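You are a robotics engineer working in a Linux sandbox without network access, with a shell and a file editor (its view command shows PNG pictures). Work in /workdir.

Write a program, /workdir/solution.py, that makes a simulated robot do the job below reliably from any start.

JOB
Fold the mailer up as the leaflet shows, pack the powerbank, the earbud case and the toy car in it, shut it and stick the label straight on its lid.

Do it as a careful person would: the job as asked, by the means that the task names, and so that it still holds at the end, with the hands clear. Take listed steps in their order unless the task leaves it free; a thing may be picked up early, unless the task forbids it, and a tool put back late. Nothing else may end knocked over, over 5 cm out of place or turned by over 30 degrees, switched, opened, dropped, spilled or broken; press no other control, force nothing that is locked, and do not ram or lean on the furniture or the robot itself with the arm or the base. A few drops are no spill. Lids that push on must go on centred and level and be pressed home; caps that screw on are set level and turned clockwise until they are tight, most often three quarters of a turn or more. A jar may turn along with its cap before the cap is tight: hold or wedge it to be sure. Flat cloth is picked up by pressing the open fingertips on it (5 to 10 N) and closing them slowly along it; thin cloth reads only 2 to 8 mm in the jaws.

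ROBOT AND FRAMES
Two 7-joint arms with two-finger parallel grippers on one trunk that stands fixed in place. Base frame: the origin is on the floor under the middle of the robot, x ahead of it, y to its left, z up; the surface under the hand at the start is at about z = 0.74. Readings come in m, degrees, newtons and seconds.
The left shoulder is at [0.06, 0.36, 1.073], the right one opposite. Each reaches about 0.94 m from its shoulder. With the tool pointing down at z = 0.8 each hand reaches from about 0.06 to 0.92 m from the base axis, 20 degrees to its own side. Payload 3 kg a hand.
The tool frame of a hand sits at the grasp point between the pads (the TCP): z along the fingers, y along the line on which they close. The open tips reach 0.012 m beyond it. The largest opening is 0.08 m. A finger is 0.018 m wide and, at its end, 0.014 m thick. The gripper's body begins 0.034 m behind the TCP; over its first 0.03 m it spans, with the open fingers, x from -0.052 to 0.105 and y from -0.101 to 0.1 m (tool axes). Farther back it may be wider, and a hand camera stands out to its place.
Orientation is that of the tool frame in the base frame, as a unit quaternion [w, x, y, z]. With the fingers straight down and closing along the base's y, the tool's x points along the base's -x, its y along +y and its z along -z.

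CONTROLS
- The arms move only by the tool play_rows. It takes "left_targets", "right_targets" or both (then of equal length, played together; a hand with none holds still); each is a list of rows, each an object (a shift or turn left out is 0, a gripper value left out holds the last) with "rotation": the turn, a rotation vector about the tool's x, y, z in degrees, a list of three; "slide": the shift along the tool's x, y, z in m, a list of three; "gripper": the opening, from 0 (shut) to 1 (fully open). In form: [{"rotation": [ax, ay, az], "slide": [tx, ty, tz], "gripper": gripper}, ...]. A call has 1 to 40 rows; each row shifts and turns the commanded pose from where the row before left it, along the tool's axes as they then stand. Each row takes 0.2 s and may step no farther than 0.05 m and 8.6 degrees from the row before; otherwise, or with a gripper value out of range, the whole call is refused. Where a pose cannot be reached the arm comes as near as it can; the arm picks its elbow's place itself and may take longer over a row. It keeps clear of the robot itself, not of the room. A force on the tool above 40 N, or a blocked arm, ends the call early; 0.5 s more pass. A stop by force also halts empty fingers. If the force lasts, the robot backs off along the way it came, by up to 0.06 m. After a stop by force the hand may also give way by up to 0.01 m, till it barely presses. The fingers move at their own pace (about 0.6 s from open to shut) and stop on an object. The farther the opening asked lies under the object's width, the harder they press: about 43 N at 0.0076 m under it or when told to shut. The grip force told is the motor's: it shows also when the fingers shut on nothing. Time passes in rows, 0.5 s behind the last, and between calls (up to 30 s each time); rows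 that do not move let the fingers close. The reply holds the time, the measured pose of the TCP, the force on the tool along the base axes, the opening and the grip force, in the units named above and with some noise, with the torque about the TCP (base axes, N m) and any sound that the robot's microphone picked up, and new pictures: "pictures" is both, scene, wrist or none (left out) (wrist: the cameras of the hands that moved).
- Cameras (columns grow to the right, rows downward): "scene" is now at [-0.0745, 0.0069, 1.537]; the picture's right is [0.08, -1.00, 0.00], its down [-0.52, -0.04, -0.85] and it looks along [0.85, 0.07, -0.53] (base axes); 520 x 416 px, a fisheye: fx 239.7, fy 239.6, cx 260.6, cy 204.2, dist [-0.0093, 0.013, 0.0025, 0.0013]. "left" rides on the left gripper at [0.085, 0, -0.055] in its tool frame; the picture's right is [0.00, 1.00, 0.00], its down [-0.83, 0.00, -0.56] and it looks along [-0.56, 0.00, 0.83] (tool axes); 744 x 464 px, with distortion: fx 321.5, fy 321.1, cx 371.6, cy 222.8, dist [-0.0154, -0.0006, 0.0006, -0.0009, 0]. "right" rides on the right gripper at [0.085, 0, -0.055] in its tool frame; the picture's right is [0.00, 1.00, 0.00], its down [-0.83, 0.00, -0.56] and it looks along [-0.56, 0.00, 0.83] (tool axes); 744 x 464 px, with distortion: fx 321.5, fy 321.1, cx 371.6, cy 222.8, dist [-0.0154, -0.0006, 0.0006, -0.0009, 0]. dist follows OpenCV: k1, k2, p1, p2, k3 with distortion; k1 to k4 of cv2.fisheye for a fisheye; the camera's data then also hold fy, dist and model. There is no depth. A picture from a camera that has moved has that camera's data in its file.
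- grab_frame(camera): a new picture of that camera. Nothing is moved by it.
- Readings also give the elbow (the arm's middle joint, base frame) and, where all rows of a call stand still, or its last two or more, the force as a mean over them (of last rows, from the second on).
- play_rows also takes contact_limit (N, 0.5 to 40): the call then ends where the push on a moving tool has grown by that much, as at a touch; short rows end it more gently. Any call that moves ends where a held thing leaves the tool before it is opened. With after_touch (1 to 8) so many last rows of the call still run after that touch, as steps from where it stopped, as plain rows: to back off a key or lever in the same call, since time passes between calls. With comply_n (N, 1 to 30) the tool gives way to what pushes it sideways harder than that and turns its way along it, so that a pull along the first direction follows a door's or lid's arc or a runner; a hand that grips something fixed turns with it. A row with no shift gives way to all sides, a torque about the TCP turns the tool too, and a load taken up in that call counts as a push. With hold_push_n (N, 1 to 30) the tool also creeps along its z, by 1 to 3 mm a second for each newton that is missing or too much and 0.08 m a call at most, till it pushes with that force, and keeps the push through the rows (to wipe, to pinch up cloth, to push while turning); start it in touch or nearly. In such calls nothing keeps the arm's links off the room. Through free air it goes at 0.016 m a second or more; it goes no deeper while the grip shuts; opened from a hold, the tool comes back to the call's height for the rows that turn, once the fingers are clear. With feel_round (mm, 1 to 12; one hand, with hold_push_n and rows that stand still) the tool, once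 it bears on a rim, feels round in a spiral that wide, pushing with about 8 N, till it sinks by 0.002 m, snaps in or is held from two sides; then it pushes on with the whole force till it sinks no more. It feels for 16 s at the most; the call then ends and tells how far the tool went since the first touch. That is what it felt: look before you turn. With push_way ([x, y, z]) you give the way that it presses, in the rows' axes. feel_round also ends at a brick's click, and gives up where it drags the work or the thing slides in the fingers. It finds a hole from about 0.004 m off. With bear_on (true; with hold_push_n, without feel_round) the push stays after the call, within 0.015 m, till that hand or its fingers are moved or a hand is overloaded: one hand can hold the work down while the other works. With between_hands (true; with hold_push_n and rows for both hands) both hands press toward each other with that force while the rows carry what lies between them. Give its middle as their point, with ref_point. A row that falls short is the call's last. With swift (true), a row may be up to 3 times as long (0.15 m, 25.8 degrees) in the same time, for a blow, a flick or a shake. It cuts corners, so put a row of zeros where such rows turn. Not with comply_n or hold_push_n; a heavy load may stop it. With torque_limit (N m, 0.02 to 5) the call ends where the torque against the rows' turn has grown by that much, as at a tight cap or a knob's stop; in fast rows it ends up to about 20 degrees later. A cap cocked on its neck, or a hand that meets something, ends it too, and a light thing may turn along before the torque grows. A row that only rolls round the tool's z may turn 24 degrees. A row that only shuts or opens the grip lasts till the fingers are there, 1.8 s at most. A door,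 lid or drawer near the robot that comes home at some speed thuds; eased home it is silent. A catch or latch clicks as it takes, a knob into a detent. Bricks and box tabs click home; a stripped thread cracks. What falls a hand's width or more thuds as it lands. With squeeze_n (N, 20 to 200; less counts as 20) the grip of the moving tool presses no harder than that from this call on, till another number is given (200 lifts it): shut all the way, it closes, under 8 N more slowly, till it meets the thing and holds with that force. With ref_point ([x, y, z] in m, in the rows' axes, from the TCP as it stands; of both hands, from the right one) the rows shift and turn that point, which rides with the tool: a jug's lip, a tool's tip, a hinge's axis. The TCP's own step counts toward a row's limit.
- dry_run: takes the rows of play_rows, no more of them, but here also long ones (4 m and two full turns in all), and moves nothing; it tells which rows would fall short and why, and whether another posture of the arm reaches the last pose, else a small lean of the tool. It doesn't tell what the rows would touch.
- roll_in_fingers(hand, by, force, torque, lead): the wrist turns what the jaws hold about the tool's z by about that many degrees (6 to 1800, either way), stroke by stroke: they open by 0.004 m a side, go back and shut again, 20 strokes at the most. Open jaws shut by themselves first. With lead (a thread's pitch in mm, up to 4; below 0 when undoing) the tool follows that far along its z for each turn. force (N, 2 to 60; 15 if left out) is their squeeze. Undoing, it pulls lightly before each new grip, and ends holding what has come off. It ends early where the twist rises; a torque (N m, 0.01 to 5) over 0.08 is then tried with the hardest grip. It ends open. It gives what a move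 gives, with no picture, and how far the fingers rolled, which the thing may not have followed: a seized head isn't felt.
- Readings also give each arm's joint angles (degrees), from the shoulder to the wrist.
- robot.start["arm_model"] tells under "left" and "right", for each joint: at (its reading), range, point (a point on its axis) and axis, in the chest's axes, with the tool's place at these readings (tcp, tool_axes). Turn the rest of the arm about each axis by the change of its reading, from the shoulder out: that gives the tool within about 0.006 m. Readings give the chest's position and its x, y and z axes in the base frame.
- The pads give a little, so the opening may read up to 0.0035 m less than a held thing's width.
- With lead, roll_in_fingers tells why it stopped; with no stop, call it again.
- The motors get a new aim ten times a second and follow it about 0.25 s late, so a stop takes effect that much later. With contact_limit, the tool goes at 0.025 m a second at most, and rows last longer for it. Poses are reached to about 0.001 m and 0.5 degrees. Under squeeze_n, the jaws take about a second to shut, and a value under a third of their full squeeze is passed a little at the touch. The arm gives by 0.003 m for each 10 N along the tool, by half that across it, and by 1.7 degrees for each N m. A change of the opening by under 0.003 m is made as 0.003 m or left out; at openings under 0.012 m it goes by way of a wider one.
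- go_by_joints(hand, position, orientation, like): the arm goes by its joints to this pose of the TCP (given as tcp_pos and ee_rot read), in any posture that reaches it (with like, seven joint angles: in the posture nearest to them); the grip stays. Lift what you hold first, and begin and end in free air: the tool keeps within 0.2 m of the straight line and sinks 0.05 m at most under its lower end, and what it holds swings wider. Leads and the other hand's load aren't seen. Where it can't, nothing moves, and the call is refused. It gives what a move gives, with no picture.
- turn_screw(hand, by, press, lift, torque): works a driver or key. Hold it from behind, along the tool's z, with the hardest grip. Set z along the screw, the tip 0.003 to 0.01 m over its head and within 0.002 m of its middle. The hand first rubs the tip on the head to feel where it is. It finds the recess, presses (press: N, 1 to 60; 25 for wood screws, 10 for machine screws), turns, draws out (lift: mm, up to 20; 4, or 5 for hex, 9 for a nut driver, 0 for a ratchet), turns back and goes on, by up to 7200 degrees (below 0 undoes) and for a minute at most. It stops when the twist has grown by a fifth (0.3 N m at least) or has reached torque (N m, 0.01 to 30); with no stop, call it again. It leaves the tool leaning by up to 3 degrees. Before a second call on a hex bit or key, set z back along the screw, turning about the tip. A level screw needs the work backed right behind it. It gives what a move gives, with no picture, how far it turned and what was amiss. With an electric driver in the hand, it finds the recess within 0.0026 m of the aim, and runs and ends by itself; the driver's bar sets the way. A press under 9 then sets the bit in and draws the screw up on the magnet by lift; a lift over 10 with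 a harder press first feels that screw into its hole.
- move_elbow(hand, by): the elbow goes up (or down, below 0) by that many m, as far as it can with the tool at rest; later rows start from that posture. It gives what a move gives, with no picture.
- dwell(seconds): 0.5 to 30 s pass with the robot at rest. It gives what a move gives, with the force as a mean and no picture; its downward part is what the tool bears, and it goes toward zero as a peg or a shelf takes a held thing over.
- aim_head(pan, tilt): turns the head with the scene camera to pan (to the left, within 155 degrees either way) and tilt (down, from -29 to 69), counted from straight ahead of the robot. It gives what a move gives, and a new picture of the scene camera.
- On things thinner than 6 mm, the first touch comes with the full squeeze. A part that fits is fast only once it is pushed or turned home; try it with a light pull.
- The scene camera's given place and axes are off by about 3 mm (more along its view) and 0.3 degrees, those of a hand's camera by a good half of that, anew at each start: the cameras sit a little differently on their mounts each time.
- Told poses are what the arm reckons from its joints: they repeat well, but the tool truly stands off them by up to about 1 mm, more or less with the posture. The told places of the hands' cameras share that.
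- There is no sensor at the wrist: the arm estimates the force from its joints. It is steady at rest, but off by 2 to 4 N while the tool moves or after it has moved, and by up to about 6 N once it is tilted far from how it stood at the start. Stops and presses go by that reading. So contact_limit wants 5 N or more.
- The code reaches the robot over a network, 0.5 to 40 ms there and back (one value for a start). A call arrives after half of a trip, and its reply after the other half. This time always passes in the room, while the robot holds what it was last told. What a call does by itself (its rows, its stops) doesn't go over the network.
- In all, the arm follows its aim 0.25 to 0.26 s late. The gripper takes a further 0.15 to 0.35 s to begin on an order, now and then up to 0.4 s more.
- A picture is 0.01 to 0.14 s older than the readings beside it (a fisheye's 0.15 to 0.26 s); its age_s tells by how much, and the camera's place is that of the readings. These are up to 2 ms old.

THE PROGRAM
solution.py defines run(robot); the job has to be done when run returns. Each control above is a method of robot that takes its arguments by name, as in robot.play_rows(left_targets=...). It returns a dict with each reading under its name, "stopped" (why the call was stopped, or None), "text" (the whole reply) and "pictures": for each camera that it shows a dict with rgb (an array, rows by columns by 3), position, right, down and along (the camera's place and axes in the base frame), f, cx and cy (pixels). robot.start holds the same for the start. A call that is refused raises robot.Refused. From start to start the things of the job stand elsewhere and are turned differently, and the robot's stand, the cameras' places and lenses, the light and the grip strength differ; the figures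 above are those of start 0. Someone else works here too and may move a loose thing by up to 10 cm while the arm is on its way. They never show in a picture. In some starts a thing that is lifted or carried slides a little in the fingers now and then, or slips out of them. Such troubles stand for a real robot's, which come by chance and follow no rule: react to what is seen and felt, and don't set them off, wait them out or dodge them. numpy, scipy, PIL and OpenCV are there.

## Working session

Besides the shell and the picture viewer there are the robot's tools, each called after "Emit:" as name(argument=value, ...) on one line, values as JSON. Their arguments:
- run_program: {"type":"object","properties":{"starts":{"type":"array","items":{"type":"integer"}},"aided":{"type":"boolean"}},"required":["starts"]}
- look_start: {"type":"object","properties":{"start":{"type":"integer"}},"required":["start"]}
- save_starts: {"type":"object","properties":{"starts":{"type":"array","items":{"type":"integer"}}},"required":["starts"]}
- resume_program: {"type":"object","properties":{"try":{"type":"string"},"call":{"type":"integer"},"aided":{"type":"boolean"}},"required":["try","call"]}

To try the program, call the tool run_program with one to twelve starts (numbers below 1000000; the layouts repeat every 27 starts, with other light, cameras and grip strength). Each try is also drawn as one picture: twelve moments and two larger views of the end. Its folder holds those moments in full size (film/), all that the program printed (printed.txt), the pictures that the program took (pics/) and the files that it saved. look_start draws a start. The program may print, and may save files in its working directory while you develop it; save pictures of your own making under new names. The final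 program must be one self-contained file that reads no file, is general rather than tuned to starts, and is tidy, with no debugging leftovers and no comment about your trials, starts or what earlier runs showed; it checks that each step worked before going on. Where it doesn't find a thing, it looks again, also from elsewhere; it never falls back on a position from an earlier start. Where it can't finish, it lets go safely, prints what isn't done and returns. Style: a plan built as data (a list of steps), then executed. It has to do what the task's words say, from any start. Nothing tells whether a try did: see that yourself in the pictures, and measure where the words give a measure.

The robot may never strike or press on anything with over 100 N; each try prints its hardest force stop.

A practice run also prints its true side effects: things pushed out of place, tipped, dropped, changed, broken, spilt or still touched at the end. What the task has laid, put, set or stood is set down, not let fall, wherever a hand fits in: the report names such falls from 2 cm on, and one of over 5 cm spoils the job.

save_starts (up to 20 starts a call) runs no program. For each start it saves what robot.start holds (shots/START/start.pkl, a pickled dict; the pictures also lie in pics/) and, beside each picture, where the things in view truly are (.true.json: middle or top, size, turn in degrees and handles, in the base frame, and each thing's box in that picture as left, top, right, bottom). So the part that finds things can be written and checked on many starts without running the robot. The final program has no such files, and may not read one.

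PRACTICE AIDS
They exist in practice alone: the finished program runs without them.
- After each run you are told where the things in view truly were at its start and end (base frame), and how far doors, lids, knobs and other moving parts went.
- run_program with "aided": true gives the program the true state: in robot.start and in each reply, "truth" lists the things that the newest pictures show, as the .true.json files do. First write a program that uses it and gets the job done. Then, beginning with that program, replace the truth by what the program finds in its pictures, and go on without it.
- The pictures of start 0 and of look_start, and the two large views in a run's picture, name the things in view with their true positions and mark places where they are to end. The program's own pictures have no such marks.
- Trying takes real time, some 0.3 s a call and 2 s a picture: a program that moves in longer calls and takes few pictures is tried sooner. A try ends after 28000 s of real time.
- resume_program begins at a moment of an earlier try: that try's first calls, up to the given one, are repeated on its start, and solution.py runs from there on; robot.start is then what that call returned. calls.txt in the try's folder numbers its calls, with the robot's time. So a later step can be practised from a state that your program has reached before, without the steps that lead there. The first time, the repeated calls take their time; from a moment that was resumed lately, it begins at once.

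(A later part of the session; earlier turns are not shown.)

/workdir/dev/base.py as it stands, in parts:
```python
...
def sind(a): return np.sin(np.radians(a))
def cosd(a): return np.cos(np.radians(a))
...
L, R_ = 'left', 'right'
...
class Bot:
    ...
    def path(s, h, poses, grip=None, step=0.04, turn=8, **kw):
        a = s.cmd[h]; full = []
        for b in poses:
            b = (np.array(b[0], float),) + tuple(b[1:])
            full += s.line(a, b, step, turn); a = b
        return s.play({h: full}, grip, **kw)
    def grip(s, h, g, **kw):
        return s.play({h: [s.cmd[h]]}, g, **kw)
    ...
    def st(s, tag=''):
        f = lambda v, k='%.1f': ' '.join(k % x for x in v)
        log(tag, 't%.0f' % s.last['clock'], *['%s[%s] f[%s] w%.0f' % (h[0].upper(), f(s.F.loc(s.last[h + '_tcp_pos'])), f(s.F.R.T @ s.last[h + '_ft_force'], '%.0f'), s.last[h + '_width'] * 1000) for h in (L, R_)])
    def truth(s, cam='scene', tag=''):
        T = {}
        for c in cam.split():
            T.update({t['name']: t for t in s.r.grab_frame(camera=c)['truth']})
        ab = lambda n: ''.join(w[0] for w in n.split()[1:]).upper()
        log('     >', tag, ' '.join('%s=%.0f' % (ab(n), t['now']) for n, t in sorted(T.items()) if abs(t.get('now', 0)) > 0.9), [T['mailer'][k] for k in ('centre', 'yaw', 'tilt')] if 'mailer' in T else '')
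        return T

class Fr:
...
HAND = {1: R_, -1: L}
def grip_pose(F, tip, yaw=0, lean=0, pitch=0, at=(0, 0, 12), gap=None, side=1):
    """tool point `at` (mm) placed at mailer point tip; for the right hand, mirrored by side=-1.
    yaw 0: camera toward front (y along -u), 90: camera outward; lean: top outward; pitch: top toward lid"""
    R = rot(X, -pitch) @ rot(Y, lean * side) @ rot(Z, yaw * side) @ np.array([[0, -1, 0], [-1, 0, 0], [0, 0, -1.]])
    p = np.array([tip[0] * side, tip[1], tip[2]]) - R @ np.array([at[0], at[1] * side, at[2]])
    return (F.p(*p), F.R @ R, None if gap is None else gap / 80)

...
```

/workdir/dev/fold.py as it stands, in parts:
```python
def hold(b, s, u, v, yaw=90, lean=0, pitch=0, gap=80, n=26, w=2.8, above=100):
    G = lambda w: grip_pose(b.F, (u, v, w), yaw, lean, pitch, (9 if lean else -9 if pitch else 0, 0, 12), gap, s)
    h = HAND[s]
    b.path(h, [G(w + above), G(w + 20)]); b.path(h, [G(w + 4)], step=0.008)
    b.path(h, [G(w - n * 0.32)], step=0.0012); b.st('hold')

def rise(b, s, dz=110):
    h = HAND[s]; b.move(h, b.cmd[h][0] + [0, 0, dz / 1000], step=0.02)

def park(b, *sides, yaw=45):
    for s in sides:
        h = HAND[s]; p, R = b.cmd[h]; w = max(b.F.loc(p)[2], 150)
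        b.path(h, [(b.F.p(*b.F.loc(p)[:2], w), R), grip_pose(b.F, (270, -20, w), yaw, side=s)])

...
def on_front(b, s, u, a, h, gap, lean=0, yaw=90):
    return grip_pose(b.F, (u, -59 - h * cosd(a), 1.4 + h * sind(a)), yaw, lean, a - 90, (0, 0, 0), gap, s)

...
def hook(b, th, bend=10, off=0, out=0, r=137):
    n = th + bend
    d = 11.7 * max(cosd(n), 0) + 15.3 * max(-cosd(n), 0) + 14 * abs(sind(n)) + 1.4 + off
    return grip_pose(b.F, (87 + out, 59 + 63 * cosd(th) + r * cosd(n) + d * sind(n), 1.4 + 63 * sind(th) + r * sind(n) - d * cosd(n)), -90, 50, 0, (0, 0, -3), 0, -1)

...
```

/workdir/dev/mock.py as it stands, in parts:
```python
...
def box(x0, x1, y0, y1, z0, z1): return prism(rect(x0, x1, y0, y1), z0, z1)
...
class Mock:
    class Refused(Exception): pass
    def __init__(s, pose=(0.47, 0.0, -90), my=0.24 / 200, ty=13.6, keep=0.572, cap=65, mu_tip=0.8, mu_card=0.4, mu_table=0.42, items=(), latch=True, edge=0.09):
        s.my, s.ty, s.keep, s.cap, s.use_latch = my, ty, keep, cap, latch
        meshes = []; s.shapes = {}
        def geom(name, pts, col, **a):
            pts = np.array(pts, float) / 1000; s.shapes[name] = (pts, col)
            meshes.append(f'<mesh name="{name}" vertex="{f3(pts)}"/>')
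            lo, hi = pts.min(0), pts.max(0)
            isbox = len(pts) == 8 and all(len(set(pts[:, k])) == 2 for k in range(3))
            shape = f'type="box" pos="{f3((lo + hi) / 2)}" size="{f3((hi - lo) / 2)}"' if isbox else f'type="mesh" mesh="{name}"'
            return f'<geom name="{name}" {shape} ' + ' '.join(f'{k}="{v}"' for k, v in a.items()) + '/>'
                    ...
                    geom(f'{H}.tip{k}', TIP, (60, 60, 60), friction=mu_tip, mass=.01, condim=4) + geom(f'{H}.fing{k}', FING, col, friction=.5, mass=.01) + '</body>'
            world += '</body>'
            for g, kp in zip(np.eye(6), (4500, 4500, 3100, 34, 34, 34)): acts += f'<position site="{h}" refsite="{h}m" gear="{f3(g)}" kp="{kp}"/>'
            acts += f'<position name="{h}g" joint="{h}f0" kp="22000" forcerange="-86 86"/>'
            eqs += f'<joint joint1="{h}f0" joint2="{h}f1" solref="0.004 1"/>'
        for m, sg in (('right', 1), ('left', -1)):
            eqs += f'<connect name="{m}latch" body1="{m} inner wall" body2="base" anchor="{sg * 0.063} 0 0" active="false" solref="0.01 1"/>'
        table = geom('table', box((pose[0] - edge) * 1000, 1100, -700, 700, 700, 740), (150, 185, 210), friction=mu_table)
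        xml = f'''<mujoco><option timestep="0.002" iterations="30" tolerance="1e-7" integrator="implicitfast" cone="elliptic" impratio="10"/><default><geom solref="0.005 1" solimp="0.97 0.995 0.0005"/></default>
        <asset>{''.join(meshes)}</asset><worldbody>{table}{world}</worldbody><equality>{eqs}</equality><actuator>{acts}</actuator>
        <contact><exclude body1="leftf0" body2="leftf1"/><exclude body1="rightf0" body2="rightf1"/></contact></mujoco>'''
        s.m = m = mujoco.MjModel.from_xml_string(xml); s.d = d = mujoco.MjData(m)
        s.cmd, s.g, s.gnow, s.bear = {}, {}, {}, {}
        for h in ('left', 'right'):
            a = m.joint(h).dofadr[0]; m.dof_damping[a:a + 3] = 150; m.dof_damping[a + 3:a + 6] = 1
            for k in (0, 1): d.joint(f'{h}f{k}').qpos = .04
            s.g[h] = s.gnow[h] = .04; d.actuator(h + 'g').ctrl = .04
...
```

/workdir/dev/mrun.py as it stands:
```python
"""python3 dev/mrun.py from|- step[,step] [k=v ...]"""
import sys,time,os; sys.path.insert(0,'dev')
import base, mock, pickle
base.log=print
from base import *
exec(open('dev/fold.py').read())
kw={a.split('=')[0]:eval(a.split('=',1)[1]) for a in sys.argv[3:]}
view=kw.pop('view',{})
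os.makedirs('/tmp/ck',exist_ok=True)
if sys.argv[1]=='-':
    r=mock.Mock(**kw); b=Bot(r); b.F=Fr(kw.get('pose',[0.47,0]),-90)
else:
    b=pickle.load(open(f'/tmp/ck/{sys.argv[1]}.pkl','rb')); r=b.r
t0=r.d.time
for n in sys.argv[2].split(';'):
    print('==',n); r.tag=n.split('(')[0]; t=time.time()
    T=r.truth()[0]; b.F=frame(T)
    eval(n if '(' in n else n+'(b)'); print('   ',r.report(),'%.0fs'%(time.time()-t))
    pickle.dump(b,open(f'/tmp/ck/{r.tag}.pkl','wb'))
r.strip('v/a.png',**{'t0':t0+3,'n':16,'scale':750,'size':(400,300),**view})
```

```bash
cd /workdir && ./last 200
```

```text
/workdir/runs/024_start25
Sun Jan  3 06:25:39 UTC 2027
== back0
     >  RFE=-1 [[0.431, 0.036, 0.742], -90.0, 0]
hold t47 L[-86.0 160.5 14.9] f[-3 -3 12] w80 R[270.5 -20.8 162.2] f[1 -2 -1] w80
pinch t51 L[-86.0 160.7 14.8] f[-1 -1 13] w80 R[85.1 -75.9 50.5] f[1 -2 1] w3
 t58 L[-85.7 161.3 15.2] f[-2 1 13] w80 R[86.6 42.4 145.3] f[3 -3 -1] w3
     >  BW=57 FW=76 LLW=1 L=4 RFE=-1 [[0.464, 0.034, 0.798], -89.0, 60]
 t63 L[-85.4 161.0 15.0] f[-1 0 12] w80 R[84.3 -75.8 53.8] f[1 -1 1] w3
     >  BW=2 FW=70 LBE=1 RFE=-1 [[0.432, 0.036, 0.743], -90.0, 2]
     >  BW=8 FW=71 LBE=1 RFE=-1 [[0.432, 0.036, 0.743], -90.0, 1]
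     >  BW=16 FW=71 LBE=1 RFE=-1 [[0.434, 0.037, 0.758], -90.0, 16]
== back1
     >  BW=16 FW=71 LBE=1 RFE=-1 [[0.434, 0.037, 0.758], -90.0, 16]
hold t89 L[-187.8 230.7 180.2] f[0 1 0] w0 R[39.9 -32.1 15.1] f[5 -4 16] w80
 t92 L[-84.6 258.2 37.4] f[-1 1 -1] w0 R[39.8 -32.0 15.1] f[4 -4 16] w80
     >  BW=15 FW=71 LFE=-1 RFE=-1 [[0.431, 0.037, 0.741], -91.0, 0]
 t98 L[-84.4 55.9 201.3] f[2 1 2] w0 R[39.7 -31.6 15.1] f[4 -3 14] w80
     >  BW=90 FW=71 L=8 RFE=-1 [[0.431, 0.037, 0.741], -91.0, 0]
 t101 L[-84.7 236.7 96.2] f[-1 -1 2] w0 R[39.7 -31.6 15.1] f[4 -3 15] w80
     >  BW=37 FW=71 LFE=-1 RFE=-1 [[0.431, 0.037, 0.741], -91.0, 0]
== back2
     >  BW=37 FW=71 LFE=-1 RFE=-1 [[0.431, 0.037, 0.741], -91.0, 0]
hold t110 L[-88.9 235.5 96.5] f[1 -1 1] w0 R[215.2 -0.8 15.0] f[2 -5 23] w74
 t116 L[-86.2 -43.4 173.0] f[-1 0 -0] w0 R[215.1 -0.8 15.0] f[1 -4 22] w74
     >  LFE=-1 L=7 RBE=-1 RFE=-1 ROW=1 RWT=1 [[0.431, 0.037, 0.749], -91.0, 3]
 t118 L[-86.5 -89.4 135.6] f[-2 2 0] w0 R[214.8 -0.9 15.0] f[1 -5 23] w74
     >  BW=137 FW=71 LBE=-3 LFE=-1 LOW=-1 L=13 RBE=-4 RFE=-1 ROW=2 RWT=1 [[0.429, 0.037, 0.751], -90.0, 4]
 t122 L[-84.9 175.3 163.6] f[2 -1 -0] w0 R[214.8 -0.9 15.0] f[2 -5 23] w74
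     >  BW=67 LBE=-1 L=1 RBE=-1 [[0.429, 0.037, 0.742], -90.0, 0]
```

```bash
cd /workdir
cat >> dev/fold.py <<'E'

def back3(b):
    b.path(L, [hook(b, 48, out=90)]); b.path(L, [grip_pose(b.F, (260, 60, 180), 0, 0, side=-1)]); rise(b, 1, 100)

def ear_point(t, a, phi, rho, h=44):
    """t=-1 front, +1 back"""
    return np.array([100 + rho * cosd(phi), t * (59 + h * cosd(a) - rho * sind(phi) * sind(a))])

def ears(b, s, end=140, aw=(70, 67)):
    h = HAND[s]
    hold(b, -s, 200, 0, gap=74, n=20)
    sway = lambda phi: 13 * cosd(phi + 18) * min(1, max(0, phi + 20) / 20)
    G = lambda phi, w=25: grip_pose(b.F, (*ear_point(-1, aw[0] + sway(phi), phi, 41), w), 0, at=(0, 47, 12), gap=80, side=s)
    b.path(h, [G(-35, 110), G(-35, 75)]); b.path(h, [G(-35)], step=.015)
    b.path(h, [G(p) for p in range(-30, 71, 10)], step=.008); b.st(); b.truth()
    b.path(h, [G(p) for p in range(80, end + 1, 5)], step=.008); b.st(); b.truth('scene ' + h)
    b.path(h, [G(p) for p in range(end - 10, 39, -10)] + [G(40, 110)], step=.015); b.truth()
    G = lambda phi, w=25, out=0: grip_pose(b.F, (*ear_point(1, aw[1] + sway(phi), phi, 41 + 6 * np.clip((40 - phi) / 40, 0, 1) + out), w), 90 * np.clip((110 - phi) / 70, 0, 1), 17 * np.clip((60 - phi) / 40, 0, 1), at=(0, -47, 12), gap=80, side=s)
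    b.path(h, [G(-20, 110, 45), G(-20, 25, 45)]); b.path(h, [G(-35)], step=.015)
    b.path(h, [G(p) for p in range(-30, 71, 5)], step=.008); b.st(); b.truth()
    b.path(h, [G(p) for p in range(75, end + 1, 5)], step=.008); b.st(); b.truth('scene ' + h)
    H = lambda phi, w=25: grip_pose(b.F, (*ear_point(1, aw[1], phi, 41), w), 0, at=(0, -47, 12), gap=80, side=s)
    b.path(h, [H(p) for p in range(end - 20, 49, -10)] + [H(50, 110)], step=.015); b.truth('scene ' + h)
    park(b, s); rise(b, -s); b.truth()
E
python3 dev/mrun.py back2 "back3;ears(b,1)" "view=dict(t0=128,el=60,az=0,scale=1100,at=(40,20,40))" 2>&1 | cut -c1-300
```

```text
== back3
    R.tip|right inner wall:4.4 peak {'l': 0, 'r': 22}
    {'lim': (20, 'rJ4=154@124.4'), 'arm': (0.28, 'cam-l7@119.6'), 'err': (0, 'r@124.8')} gap 1000  1s
== ears(b,1)
hold t132 L[-200.0 0.0 14.5] f[-0 -0 20] w74 R[215.1 0.1 107.8] f[0 0 0] w74
 t139 L[-201.4 0.4 14.5] f[-6 2 16] w74 R[162.9 -38.2 37.5] f[9 -3 2] w79
     >  BW=66 FW=102 LOW=1 RFE=33 RIW=2 ROW=-6 RWT=2 [[0.4303, 0.0399, 0.7446], -83.6, 2]
 t142 L[-200.3 0.1 14.5] f[-1 1 19] w74 R[115.6 -60.1 37.0] f[0 -0 0] w80
     >  BW=66 FW=77 RFE=12 [[0.4366, 0.0412, 0.7414], -81.7, 0]
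     >  BW=66 FW=74 RFE=12 [[0.4377, 0.0412, 0.7414], -81.4, 0]
 t157 L[-203.2 0.9 15.4] f[-14 4 22] w74 R[90.3 2.3 39.2] f[25 -5 7] w79
     >  BW=67 FW=101 RFE=-133 [[0.445, 0.0757, 0.7414], -80.4, 0]
  ! ['stopped in row 2 (right hand): force over 40 N']
 t158 L[-203.2 1.2 16.0] f[-14 5 24] w74 R[89.5 3.7 41.8] f[18 -5 5] w79
     >  BW=67 FW=112 RFE=-127 [[0.4455, 0.0801, 0.7414], -80.5, 0]
  ! ['stopped in row 3 (right hand): force over 40 N']
     >  BW=66 FW=137 LFE=-2 RFE=-138 [[0.4483, 0.085, 0.7414], -79.8, 0]
     >  BW=66 FW=75 RFE=-85 [[0.4632, 0.0848, 0.7449], -74.8, 3]
    L.tip|left inner wall:6.9 R.fing|right front ear:7.2 R.tip|right front ear:32.3 R.fing|front wall:1.7 R.tip|front wall:4.5 R.tip|right back ear:23.0 L.tip|left wall top:4.7 L.tip|left outer wall:14.3 L.body|left back ear:21.3 L.tip|left front ear:21.0 L.block|front wall:3.1 L.body|left front ear
    {'lim': (8, 'rJ4=166@134.0'), 'arm': (0.111, 'wrist-wrist@158.0'), 'err': (0, 'r@162.0')} gap 1000  8s
```

```bash
cd /workdir && python3 - <<'E'
s=open('dev/fold.py').read()
s=s[:s.index('def ear_point')]+'''def ramp(x, x0, x1, y0=0., y1=1.): return float(np.interp(x, [x0, x1], [y0, y1]))

def ear_point(t, a, e, s=43, h=17):
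    """t=-1 front, +1 back: point of the ear's outer face and the way that it is pushed"""
    up, inw = np.array([0, t * cosd(a), sind(a)]), np.array([0, -t * sind(a), cosd(a)])
    n = -sind(e) * X + cosd(e) * inw
    return np.array([100, 59 * t, 1.4]) + h * up + s * (cosd(e) * X + sind(e) * inw) - 1.4 * n, n

def push(b, side, point, way, yaw, lean, pitch, gap, finger=0):
    """pose whose foremost fingertip corner along `way` lies at `point`"""
    R = grip_pose(Fr((0, 0), 0), (0, 0, 0), yaw, lean, pitch)[1]; d = np.clip(R.T @ way * 4, -1, 1)
    mid, half = (finger * (gap / 2 + 7), 7) if finger else (0, 14)
    return grip_pose(b.F, point, yaw, lean, pitch, (9 * d[0], mid + half * d[1], 12), gap, side)

def ears(b, s, end=146, aw=(70, 67)):
    h = HAND[s]
    hold(b, -s, 190, 0, gap=74, n=22)
    def G(e, up=0, load=1):
        p, n = ear_point(-1, aw[0] + load * 9 * cosd(e), e)
        return push(b, s, p + Z * up, n, 0, 20, ramp(e, 30, 90, -10, 0), 0)
    b.path(h, [G(-40, 90), G(-40, 55)]); b.path(h, [G(-40), G(-20)], step=.015)
    b.path(h, [G(e) for e in range(-15, 91, 5)], step=.008); b.st(); b.truth()
    b.path(h, [G(e) for e in range(96, end + 1, 5)], step=.008); b.st(); b.truth('scene ' + h)
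    b.path(h, [G(e, load=0) for e in range(end - 10, 54, -10)] + [G(55, 90)], step=.015); b.truth()
    def G(e, up=0, out=0, load=1):
        p, n = ear_point(1, aw[1] + load * 7 * cosd(e), e)
        return push(b, s, p + Z * up + X * out, n, ramp(e, 35, 125, 90, 0), ramp(e, 30, 100, 22, 6), ramp(e, 0, 90, 20, 0), 80, -1)
    b.path(h, [G(0, 90, 40), G(-15, 5, 40)]); b.path(h, [G(-15)], step=.015)
    b.path(h, [G(e) for e in range(-10, 91, 5)], step=.008); b.st(); b.truth()
    b.path(h, [G(e) for e in range(96, end + 1, 5)], step=.008); b.st(); b.truth('scene ' + h)
    H = lambda e, up=0: push(b, s, ear_point(1, aw[1], e)[0] + Z * up, ear_point(1, aw[1], e)[1], 0, 6, 0, 80, -1)
    b.path(h, [H(e, (end - e) * .3) for e in range(end - 10, 110, -10)] + [H(110, 90)], step=.008); b.truth('scene ' + h)
    park(b, s); rise(b, -s); b.truth()
'''
open('dev/fold.py','w').write(s)
E
python3 dev/mrun.py back2 "back3;ears(b,1)" "view=dict(t0=133,el=50,az=-60,scale=1100,at=(60,20,40))" 2>&1 | cut -c1-400
```

```text
== back3
    R.tip|right inner wall:4.4 peak {'l': 0, 'r': 22}
    {'lim': (20, 'rJ4=154@124.4'), 'arm': (0.28, 'cam-l7@119.6'), 'err': (0, 'r@124.8')} gap 1000  1s
== ears(b,1)
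hold t132 L[-190.0 0.0 14.5] f[-0 0 21] w74 R[215.1 0.1 107.8] f[0 0 0] w74
 t142 L[-190.1 0.1 14.5] f[-1 0 21] w74 R[119.0 -24.6 38.6] f[2 -1 -0] w-0
     >  BW=66 FW=79 LOW=1 RFE=89 [[0.4194, 0.0355, 0.7441], -86.6, 1]
 t144 L[-190.2 0.0 14.5] f[-1 0 21] w74 R[82.7 -35.3 34.8] f[1 1 1] w-0
     >  BW=66 FW=69 RFE=150 [[0.4191, 0.0357, 0.7414], -86.7, 0]
     >  BW=66 FW=74 RFE=86 [[0.419, 0.0356, 0.7414], -86.7, 0]
 t157 L[-190.2 -0.0 14.5] f[-1 -0 21] w74 R[76.2 -4.2 49.7] f[2 0 -0] w80
     >  BW=67 FW=74 RBE=89 RFE=90 [[0.4165, 0.0357, 0.7415], -87.5, 0]
 t160 L[-190.1 -0.0 14.5] f[-1 -0 21] w74 R[26.9 35.9 44.8] f[1 -1 1] w80
     >  BW=62 FW=74 RBE=145 RFE=89 [[0.4172, 0.0359, 0.7414], -87.3, 0]
     >  BW=66 FW=74 RBE=80 RFE=89 [[0.4174, 0.0359, 0.7414], -87.2, 0]
     >  BW=66 FW=74 RBE=80 RFE=89 [[0.4174, 0.0359, 0.7414], -87.2, 0]
    L.tip|left inner wall:2.7 R.fing|right front ear:0.5 R.tip|right front ear:2.8 R.body|right lid wing:0.8 R.tip|right back ear:1.8 peak {'l': 21, 'r': 6}
    {'lim': (13, 'lJ4=161@127.6'), 'arm': (0.061, 'wrist-wrist@159.6'), 'err': (0, 'r@167.2')} gap 69 L.block-R.body@159.6 5s
```

View /workdir/v/a.png

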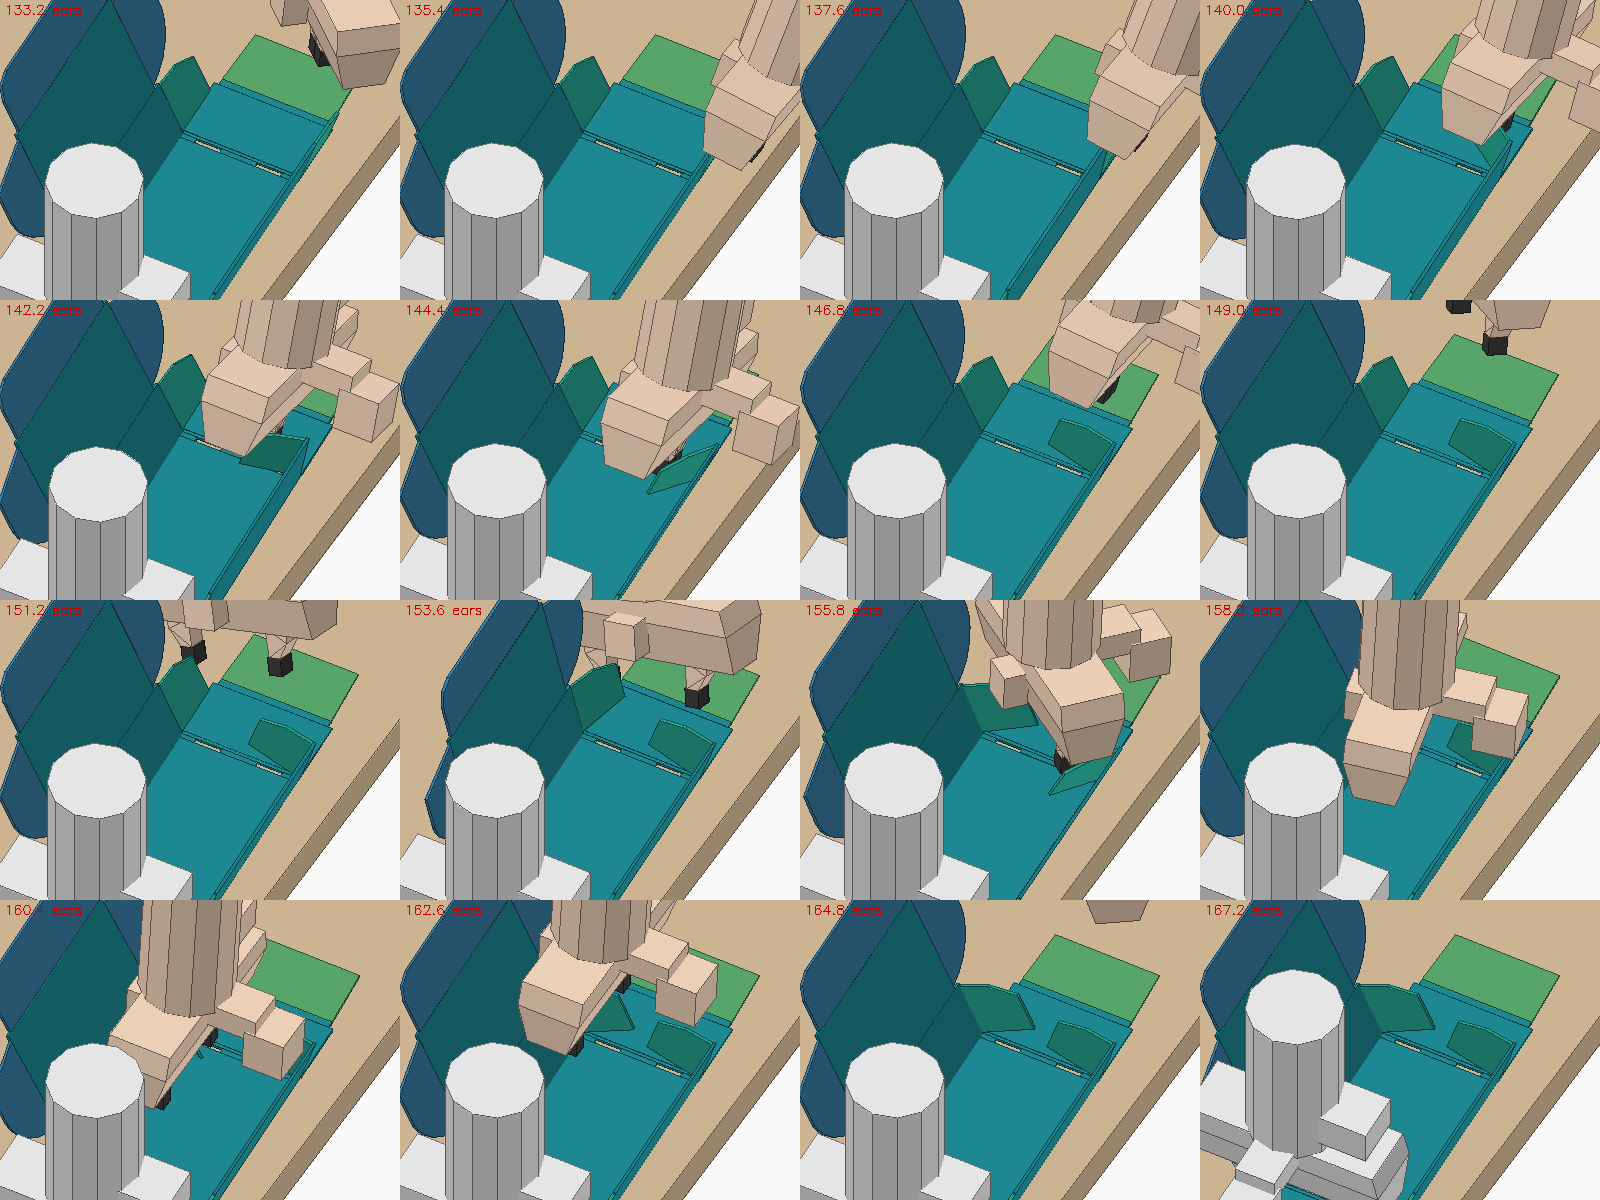

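```bash
cd /workdir && python3 - <<'E'
s=open('dev/fold.py').read()
i=s.index("    def G(e, up=0, load=1):"); j=s.index("    def G(e, up=0, out=0, load=1):"); k=s.index("    park(b, s); rise(b, -s); b.truth()")
s=s[:i]+s[j:k]+s[i:j]+s[k:]
s=s.replace("step=.008); b.st(); b.truth()\n","step=.008)\n")
open('dev/fold.py','w').write(s)
E
python3 dev/mrun.py back2 "back3;ears(b,1);ears(b,-1)" 2>&1 | cut -c1-300 | grep -A1 peak; dev/mk "back3;ears(b,1);ears(b,-1)"
```

```text
    R.tip|right inner wall:4.4 peak {'l': 0, 'r': 22}
    {'lim': (20, 'rJ4=154@124.4'), 'arm': (0.28, 'cam-l7@119.6'), 'err': (0, 'r@124.8')} gap 1000  1s
--
    L.tip|left inner wall:2.7 R.body|right lid wing:2.9 R.tip|right back ear:1.8 R.fing|right front ear:0.5 R.tip|right front ear:3.3 peak {'l': 21, 'r': 6}
    {'lim': (13, 'lJ4=161@127.6'), 'arm': (0.069, 'wrist-wrist@142.4'), 'err': (0, 'r@164.4')} gap 0 L.body-R.body@143.2 4s
--
    R.tip|right inner wall:2.7 L.body|left lid wing:1.6 L.tip|left back ear:1.8 L.fing|left front ear:0.6 L.tip|left front ear:3.2 peak {'l': 4, 'r': 21}
    {'lim': (0, 'lJ1=164@187.2'), 'arm': (0.067, 'wrist-wrist@180.8'), 'err': (29, 'l@187.2')} gap 69 L.body-R.block@180.8 4s
```

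Emit:
resume_program(try="runs/024_start25", call=66, aided=true)

```text
start 25: the program ran to its end; ended at 209 s after 52 calls; force stops 1, the hardest at 80 N; side effects: none; picture: runs/025_start25/film.png
truly, at the start (base frame, m): mailer middle [0.426, 0.036, 0.741], turned -91.0 degrees; powerbank middle [0.518, 0.45, 0.75], turned 143.0 degrees; mailer inside top [0.43, 0.036, 0.743], turned -91.0 degrees; earbud case middle [0.543, 0.284, 0.751], turned 46.0 degrees; toy car middle [0.377, 0.463, 0.752], turned 3.0 degrees; label middle [0.57, -0.261, 0.815], turned -58.0 degrees; mailer lid middle [0.605, 0.033, 0.741], turned to -0.0 degrees (shut 90.0, open 0.0); mailer back wall middle [0.516, 0.035, 0.741], turned to -0.0 degrees (shut 90.0, open 0.0); mailer right lid wing middle [0.604, -0.082, 0.741], turned to 0.0 degrees (shut 90.0, open 0.0); mailer right back ear middle [0.513, -0.092, 0.741], turned to 0.0 degrees (shut 90.0, open 0.0); mailer tuck flap middle [0.691, 0.032, 0.741], turned to -0.0 degrees (shut 90.0, open 0.0); mailer left lid wing middle [0.608, 0.148, 0.741], turned to 0.0 degrees (shut 90.0, open 0.0); mailer left back ear middle [0.517, 0.161, 0.741], turned to 0.0 degrees (shut 90.0, open 0.0); mailer right outer wall middle [0.424, -0.099, 0.741], turned to -0.0 degrees (shut 90.0, open 0.0); mailer right wall top middle [0.423, -0.134, 0.741], turned to 0.0 degrees (shut 90.0, open 0.0); label feeder middle [0.604, -0.24, 0.777], turned -58.0 degrees
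truly, at the end (base frame, m): mailer middle [0.444, 0.072, 0.742], turned -88.0 degrees; mailer inside top [0.448, 0.072, 0.743], turned -88.0 degrees; earbud case middle [0.543, 0.284, 0.751], turned 46.0 degrees; mailer right inner wall middle [0.449, -0.132, 0.742], turned to 0.2 degrees (shut 90.0, open 0.0); mailer right wall top middle [0.448, -0.098, 0.742], turned to -0.2 degrees (shut 90.0, open 0.0); mailer right back ear middle [0.508, -0.045, 0.777], turned to 44.6 degrees (shut 90.0, open 0.0); mailer right outer wall middle [0.447, -0.063, 0.742], turned to 0.0 degrees (shut 90.0, open 0.0); mailer right front ear middle [0.362, -0.057, 0.757], turned to -0.4 degrees (shut 90.0, open 0.0); mailer right lid wing middle [0.575, -0.04, 0.841], turned to -1.4 degrees (shut 90.0, open 0.0); mailer left inner wall middle [0.438, 0.276, 0.742], turned to 0.5 degrees (shut 90.0, open 0.0); mailer left wall top middle [0.439, 0.242, 0.742], turned to 0.8 degrees (shut 90.0, open 0.0); mailer left front ear middle [0.355, 0.196, 0.757], turned to -1.6 degrees (shut 90.0, open 0.0); mailer left outer wall middle [0.44, 0.207, 0.742], turned to 0.0 degrees (shut 90.0, open 0.0); label feeder middle [0.604, -0.24, 0.777], turned -58.0 degrees; mailer left back ear middle [0.496, 0.18, 0.781], turned to 74.5 degrees (shut 90.0, open 0.0); mailer back wall middle [0.521, 0.074, 0.768], turned to 55.9 degrees (shut 90.0, open 0.0)
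truly, parts that move: mailer lid turns from 90 (shut) to 0 (open) degrees: -0 at the start, -3.5 to 12.6 on the way, -1.3 at the end; mailer back wall turns from 90 (shut) to 0 (open) degrees: -0 at the start, -0 to 90.2 on the way, 55.9 at the end; mailer right lid wing turns from 90 (shut) to 0 (open) degrees: 0 at the start, -1.5 to 0 on the way, -1.4 at the end; mailer right back ear turns from 90 (shut) to 0 (open) degrees: 0 at the start, -3.7 to 89.8 on the way, 44.6 at the end; mailer tuck flap turns from 90 (shut) to 0 (open) degrees: -0 at the start, -0 to 0.8 on the way, 0.7 at the end; mailer left lid wing turns from 90 (shut) to 0 (open) degrees: 0 at the start, -1.5 to 1 on the way, -0.8 at the end; mailer left back ear turns from 90 (shut) to 0 (open) degrees: 0 at the start, -5.5 to 146.4 on the way, 74.5 at the end; mailer right outer wall turns from 90 (shut) to 0 (open) degrees: -0 at the start, -0.2 to 2.1 on the way, 0 at the end
```

```bash
cd /workdir && ./last 200
```

```text
/workdir/runs/025_start25
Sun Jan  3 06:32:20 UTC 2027
== back3
     >  BW=67 LBE=-1 L=1 RBE=-1 [[0.429, 0.037, 0.742], -90.0, 0]
== ears(b,1)
     >  LBE=-1 RBE=-1 [[0.429, 0.037, 0.741], -91.0, 0]
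hold t135 L[-188.7 0.8 14.7] f[-3 -3 23] w74 R[215.2 0.9 108.0] f[-0 -1 -1] w74
  ! ['stopped in row 7 (right hand): the force on the tool passed its limit at 80 N (the readings are from after the stop); the commanded pose is now the measured one']
 t146 L[-191.0 -0.2 16.4] f[-4 -2 8] w74 R[29.7 38.7 45.7] f[9 2 2] w80
     >  BW=58 FW=72 LBE=-6 LOW=1 L=-4 RBE=90 RLW=-2 [[0.411, 0.072, 0.743], -93.0, 1]
     >  BW=60 LBE=-3 LFE=3 LLW=-2 LOW=3 L=-2 RBE=45 RLW=-2 [[0.412, 0.068, 0.746], -93.0, 3]
 t162 L[-189.1 1.2 15.2] f[1 0 2] w74 R[81.7 -34.9 35.2] f[-0 -1 -0] w0
     >  LBE=-2 RBE=45 RFE=-1 [[0.437, 0.072, 0.741], -87.0, 0]
     >  LBE=-2 LLW=-2 RBE=45 RFE=-1 [[0.437, 0.072, 0.741], -87.0, 0]
     >  BW=58 FW=45 LBE=-2 LLW=-2 L=-1 [[0.437, 0.072, 0.742], -87.0, 0]
== ears(b,-1)
     >  BW=58 FW=45 LBE=-2 LLW=-2 L=-1 [[0.437, 0.072, 0.742], -87.0, 0]
hold t176 L[-153.5 4.0 124.4] f[-1 0 -2] w74 R[189.9 1.0 15.2] f[3 -6 19] w74
 t186 L[-26.4 35.9 44.5] f[-1 -0 -1] w80 R[189.6 1.2 15.2] f[3 -5 19] w74
     >  BW=56 FW=45 LBE=146 L=-1 RBE=45 RFE=-1 RLW=-2 [[0.436, 0.072, 0.742], -87.0, 0]
     >  BW=56 FW=45 LBE=75 L=-1 RBE=45 RFE=-1 RLW=-2 [[0.436, 0.072, 0.741], -87.0, 0]
 t202 L[-81.4 -35.4 34.0] f[-0 1 0] w0 R[189.9 3.2 15.2] f[3 1 16] w74
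     >  BW=56 FW=31 LBE=74 LFE=-2 RBE=45 RLW=-2 [[0.445, 0.072, 0.742], -89.0, 0]
     >  FW=31 LBE=74 LFE=-2 RBE=45 RLW=-2 [[0.445, 0.072, 0.742], -89.0, 0]
     >  BW=56 LBE=74 LFE=-2 RBE=45 RLW=-1 [[0.444, 0.072, 0.742], -88.0, 0]
```

```bash
cd /workdir && sed -n 66,84p runs/025_start25/calls.txt; ls runs/025_start25/film runs/025_start25/pics | grep png | tr '\n' ' '
```

```text
66 122.5 s grab_frame
67 122.5 s grab_frame
68 123.7 s play_rows
69 126.8 s play_rows
70 128.3 s play_rows
71 128.3 s grab_frame
72 131.9 s play_rows
73 132.8 s play_rows
74 135.4 s play_rows
75 137.4 s play_rows
76 138.6 s play_rows
77 143.3 s play_rows
78 146.2 s play_rows
79 146.2 s grab_frame
80 146.3 s grab_frame
81 150.2 s play_rows
82 150.2 s grab_frame
83 150.3 s grab_frame
84 152.5 s play_rows
00_40s.png 01_66s.png 02_78s.png 03_98s.png 04_122s.png 05_135s.png 06_146s.png 07_162s.png 08_170s.png 09_190s.png 10_202s.png 11_209s.png 086_right.png 087_scene.png 091_scene.png 101_scene.png 102_right.png 104_scene.png 105_right.png 111_scene.png 112_right.png 114_scene.png 117_scene.png 118_scene.png 127_scene.png 128_left.png 130_scene.png 131_left.png 137_scene.png 138_left.png 140_scene.png 143_scene.png 
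```

View /workdir/runs/025_start25/film.png

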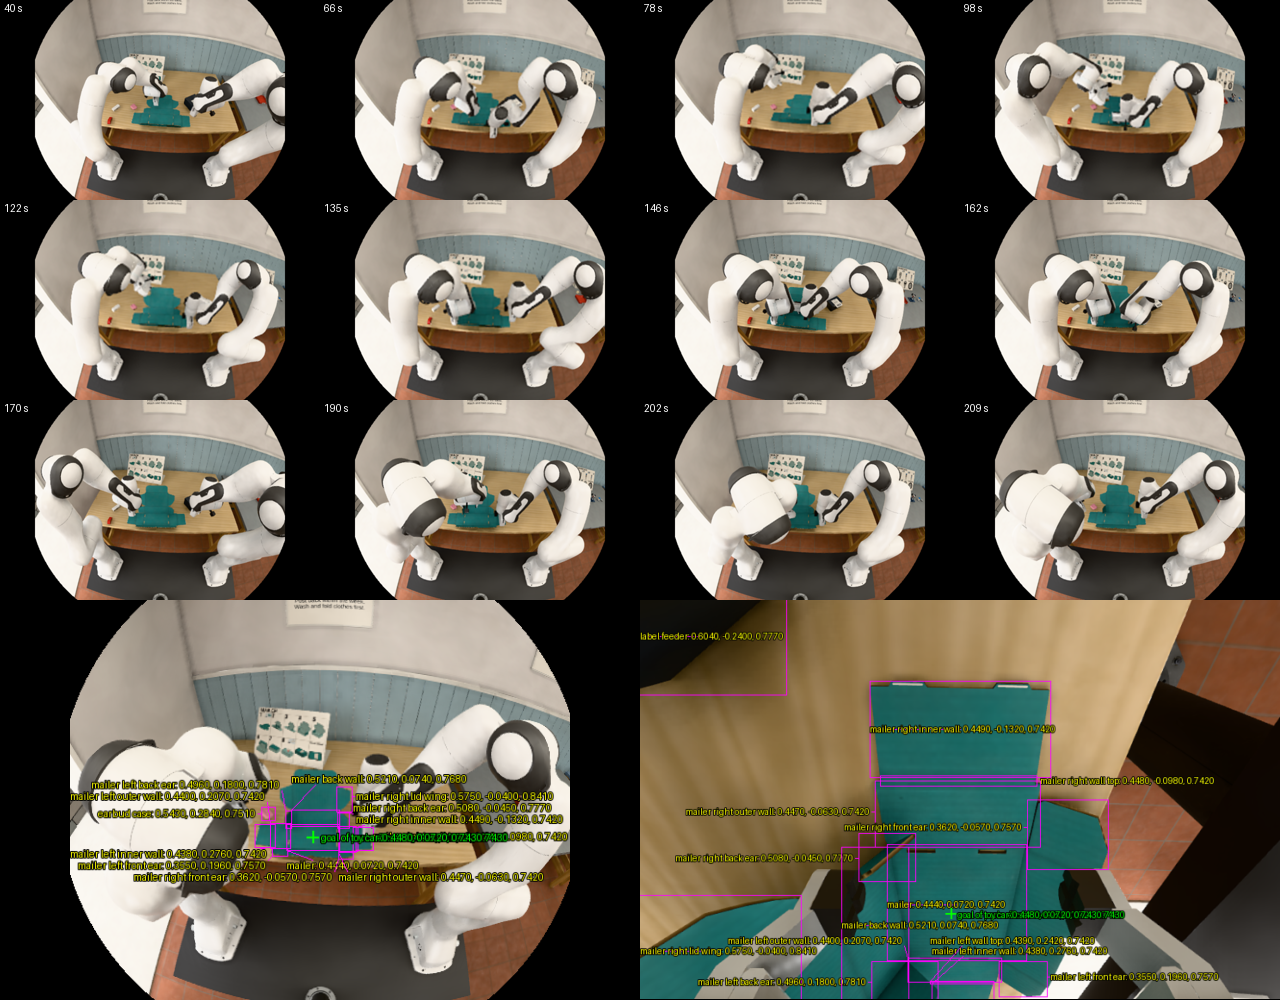

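```bash
cd /workdir && cat >> dev/fold.py <<'E'

def eartest(b, s=1, aw=(70,67)):
    b.F = Fr((0.429, 0.037), -91); h = HAND[s]
    def G(e, up=0, out=0, load=1):
        p, n = ear_point(1, aw[1] + load * 7 * cosd(e), e)
        return push(b, s, p + Z * up + X * out, n, ramp(e, 35, 125, 90, 0), ramp(e, 30, 100, 22, 6), ramp(e, 0, 90, 20, 0), 80, -1)
    for e in range(0, 91, 15):
        b.path(h, [G(e - 10), G(e - 5), G(e)], step=.008); b.st(e); T = b.truth('right')
        if abs(T['mailer']['centre'][1] - .037) > .006: break
E
dev/mk eartest
```

```text
(no output)
```

Emit:
resume_program(try="runs/025_start25", call=76, aided=true)

```text
start 25: the program ran to its end; ended at 144 s after 11 calls; force stops 1, the hardest at 80 N; side effects: post box right back ear is still touched; post box left side is still touched; post box left roll is still touched; post box left inner is still touched; post box right dust is still touched; picture: runs/026_start25/film.png
truly, at the start (base frame, m): mailer middle [0.426, 0.036, 0.741], turned -91.0 degrees; powerbank middle [0.518, 0.45, 0.75], turned 143.0 degrees; mailer inside top [0.43, 0.036, 0.743], turned -91.0 degrees; earbud case middle [0.543, 0.284, 0.751], turned 46.0 degrees; toy car middle [0.377, 0.463, 0.752], turned 3.0 degrees; label middle [0.57, -0.261, 0.815], turned -58.0 degrees; mailer lid middle [0.605, 0.033, 0.741], turned to -0.0 degrees (shut 90.0, open 0.0); mailer back wall middle [0.516, 0.035, 0.741], turned to -0.0 degrees (shut 90.0, open 0.0); mailer right lid wing middle [0.604, -0.082, 0.741], turned to 0.0 degrees (shut 90.0, open 0.0); mailer right back ear middle [0.513, -0.092, 0.741], turned to 0.0 degrees (shut 90.0, open 0.0); mailer tuck flap middle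 [0.691, 0.032, 0.741], turned to -0.0 degrees (shut 90.0, open 0.0); mailer left lid wing middle [0.608, 0.148, 0.741], turned to 0.0 degrees (shut 90.0, open 0.0); mailer left back ear middle [0.517, 0.161, 0.741], turned to 0.0 degrees (shut 90.0, open 0.0); mailer right outer wall middle [0.424, -0.099, 0.741], turned to -0.0 degrees (shut 90.0, open 0.0); mailer right wall top middle [0.423, -0.134, 0.741], turned to 0.0 degrees (shut 90.0, open 0.0); label feeder middle [0.604, -0.24, 0.777], turned -58.0 degrees
truly, at the end (base frame, m): mailer middle [0.403, 0.052, 0.744], turned -98.0 degrees; powerbank middle [0.518, 0.45, 0.75], turned 143.0 degrees; mailer inside top [0.407, 0.051, 0.746], turned -98.0 degrees; earbud case middle [0.543, 0.284, 0.751], turned 46.0 degrees; toy car middle [0.377, 0.463, 0.752], turned 3.0 degrees; mailer left wall top middle [0.428, 0.22, 0.741], turned to -0.0 degrees (shut 90.0, open 0.0); mailer left inner wall middle [0.433, 0.253, 0.741], turned to 0.0 degrees (shut 90.0, open 0.0); mailer right back ear middle [0.453, -0.082, 0.776], turned to 5.8 degrees (shut 90.0, open 0.0); mailer left outer wall middle [0.423, 0.185, 0.741], turned to 1.6 degrees (shut 90.0, open 0.0); mailer right outer wall middle [0.383, -0.082, 0.748], turned to 0.0 degrees (shut 90.0, open 0.0); mailer right wall top middle [0.378, -0.116, 0.749], turned to -0.1 degrees (shut 90.0, open 0.0); mailer left back ear middle [0.493, 0.166, 0.768], turned to -1.2 degrees (shut 90.0, open 0.0); mailer left front ear middle [0.353, 0.187, 0.769], turned to -1.1 degrees (shut 90.0, open 0.0); mailer right inner wall middle [0.373, -0.15, 0.75], turned to 0.1 degrees (shut 90.0, open 0.0); mailer right lid wing middle [0.492, -0.075, 0.859], turned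 to 0.6 degrees (shut 90.0, open 0.0); mailer right front ear middle [0.316, -0.062, 0.776], turned to -0.9 degrees (shut 90.0, open 0.0)
truly, parts that move: mailer lid turns from 90 (shut) to 0 (open) degrees: -0 at the start, -0 to 1.1 on the way, 1.1 at the end; mailer back wall turns from 90 (shut) to 0 (open) degrees: -0 at the start, -0 to 67.3 on the way, 67.3 at the end; mailer right lid wing turns from 90 (shut) to 0 (open) degrees: 0 at the start, 0 to 0.6 on the way, 0.6 at the end; mailer right back ear turns from 90 (shut) to 0 (open) degrees: 0 at the start, -1.4 to 5.8 on the way, 5.8 at the end; mailer tuck flap turns from 90 (shut) to 0 (open) degrees: -0 at the start, -0 to 0.8 on the way, 0.8 at the end; mailer left lid wing turns from 90 (shut) to 0 (open) degrees: 0 at the start, 0 to 0.3 on the way, 0.3 at the end; mailer left back ear turns from 90 (shut) to 0 (open) degrees: 0 at the start, -1.3 to 0 on the way, -1.2 at the end; mailer right outer wall turns from 90 (shut) to 0 (open) degrees: -0 at the start, -0 to -0 on the way, 0 at the end
```

```bash
cd /workdir && ./last 200; ls runs/026_start25/pics | tail -12
```

```text
/workdir/runs/026_start25
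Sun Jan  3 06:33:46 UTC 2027
== eartest
     >  BW=67 LBE=-1 LFE=-1 RBE=-1 [[0.429, 0.037, 0.741], -91.0, 0]
0 t140 L[-188.8 0.9 15.2] f[-1 2 2] w74 R[146.9 31.6 41.5] f[-1 -0 -1] w80
     >  BW=67 LBE=-1 LFE=-1 RBE=4 [[0.429, 0.037, 0.741], -91.0, 0]
15 t141 L[-188.9 0.7 15.2] f[-1 1 2] w74 R[155.0 17.8 39.3] f[-2 1 -0] w80
     >  LBE=-1 LFE=-1 RBE=5 [[0.422, 0.038, 0.741], -93.0, 0]
30 t142 L[-189.1 0.8 15.2] f[-1 1 2] w74 R[150.7 7.5 40.0] f[-0 1 -1] w80
     >  BW=67 LBE=-1 LFE=-1 RBE=5 [[0.415, 0.039, 0.742], -95.0, 0]
45 t143 L[-189.4 0.9 15.3] f[-1 1 2] w74 R[137.6 -1.5 44.5] f[2 -0 1] w80
     >  LBE=-1 LFE=-1 RBE=4 [[0.409, 0.041, 0.743], -97.0, 1]
60 t144 L[-189.4 0.8 15.3] f[-2 -1 2] w74 R[118.1 -8.1 48.2] f[2 0 0] w80
     >  LBE=-1 LFE=-1 LOW=2 RBE=6 [[0.403, 0.052, 0.744], -98.0, 2]
100_scene.json
100_scene.png
102_right.json
102_right.png
104_right.json
104_right.png
106_right.json
106_right.png
108_right.json
108_right.png
110_right.json
110_right.png
```

```bash
cd /workdir && python3 - <<'E'
s=open('dev/mock.py').read()
s=s.replace("latch=True, edge=0.09):","latch=True, edge=0.09, feeder=None):")
s=s.replace("        xml = f'''<mujoco>","        if feeder: table += geom('feeder', np.array(box(-60, 60, -59, 59, 740, 815)) @ Rot.from_euler('z', feeder[2], degrees=True).as_matrix().T + [feeder[0] * 1000, feeder[1] * 1000, 0], (50, 50, 50))\n        xml = f'''<mujoco>")
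open('dev/mock.py','w').write(s)
s=open('dev/fold.py').read()
s=s[:s.index('def eartest')]+'''def shift(b, x, y, a=71, s=1):
    h = HAND[s]
    P = lambda h, gap: on_front(b, s, 30, a, h, gap)
    b.path(h, [P(130, 40), P(85, 40)]); b.path(h, [P(54, 40)], step=.01); b.grip(h, 0)
    b.F = Fr((x, y), -90); b.path(h, [P(54.5, 0)], step=.01); b.grip(h, .5); b.path(h, [P(110, 40)]); park(b, s); b.truth()
'''
open('dev/fold.py','w').write(s)
s=open('dev/base.py').read()
s=s.replace("for h in (L, R_)])","for h in (L, R_)], *['J' + h[0] + '[' + f(s.last[h + '_joint angles'], '%.0f') + ']' for h in (L, R_) if len(s.last[h + '_joint angles'])])")
open('dev/base.py','w').write(s)
E
python3 dev/mrun.py - "front1;front2;back0;back1;back2;back3;ears(b,1)" "pose=(0.426,0.036,-90)" "edge=0.105" "feeder=(.604,-.24,-58)" 2>&1 | cut -c1-400 | grep -A1 peak | tail -2;  python3 dev/mrun.py back3 "shift(b,.425,.11);ears(b,1);shift(b,.44,.03);ears(b,-1)" 2>&1 | cut -c1-400 | grep -A1 peak; dev/mk "shift(b,.425,.11);ears(b,1);shift(b,.44,.03);ears(b,-1)"
```

```text
    L.tip|left inner wall:2.7 R.body|feeder:28.7 R.body|right lid wing:2.4 R.tip|right back ear:1.9 R.fing|right front ear:0.5 R.tip|right front ear:2.6 peak {'l': 21, 'r': 40}
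    {'lim': (13, 'lJ4=161@127.6'), 'arm': (0.069, 'wrist-wrist@142.4'), 'err': (0, 'r@164.4')} gap 69 L.block-R.body@142.4 4s
    R.tip|front wall:11.3 peak {'l': 0, 'r': 1}
    {'lim': (17, 'rJ4=157@125.6'), 'arm': (0.109, 'body-body@133.6'), 'err': (0, 'r@135.6')} gap 96 L.body-R.body@133.6 1s
--
    L.tip|left inner wall:2.6 R.body|right lid wing:2.8 R.tip|right back ear:1.8 R.fing|right front ear:0.5 R.tip|right front ear:2.6 peak {'l': 21, 'r': 4}
    {'lim': (12, 'lJ4=162@138.2'), 'arm': (0.047, 'wrist-wrist@153.4'), 'err': (0, 'r@175.4')} gap 0 L.link7-R.body@155.0 5s
--
    R.tip|front wall:11.4 peak {'l': 0, 'r': 1}
    {'lim': (12, 'lJ4=162@175.8'), 'arm': (0.086, 'wrist-l6@177.4'), 'err': (0, 'r@186.6')} gap 100 L.body-R.body@177.0 1s
--
    R.tip|right inner wall:2.7 L.body|left lid wing:1.7 L.tip|left back ear:1.8 L.fing|left front ear:0.6 L.tip|left front ear:2.6 peak {'l': 5, 'r': 22}
    {'lim': (11, 'lJ4=163@221.6'), 'arm': (0.059, 'wrist-wrist@202.4'), 'err': (0, 'r@224.8')} gap 69 L.body-R.block@202.8 4s
```

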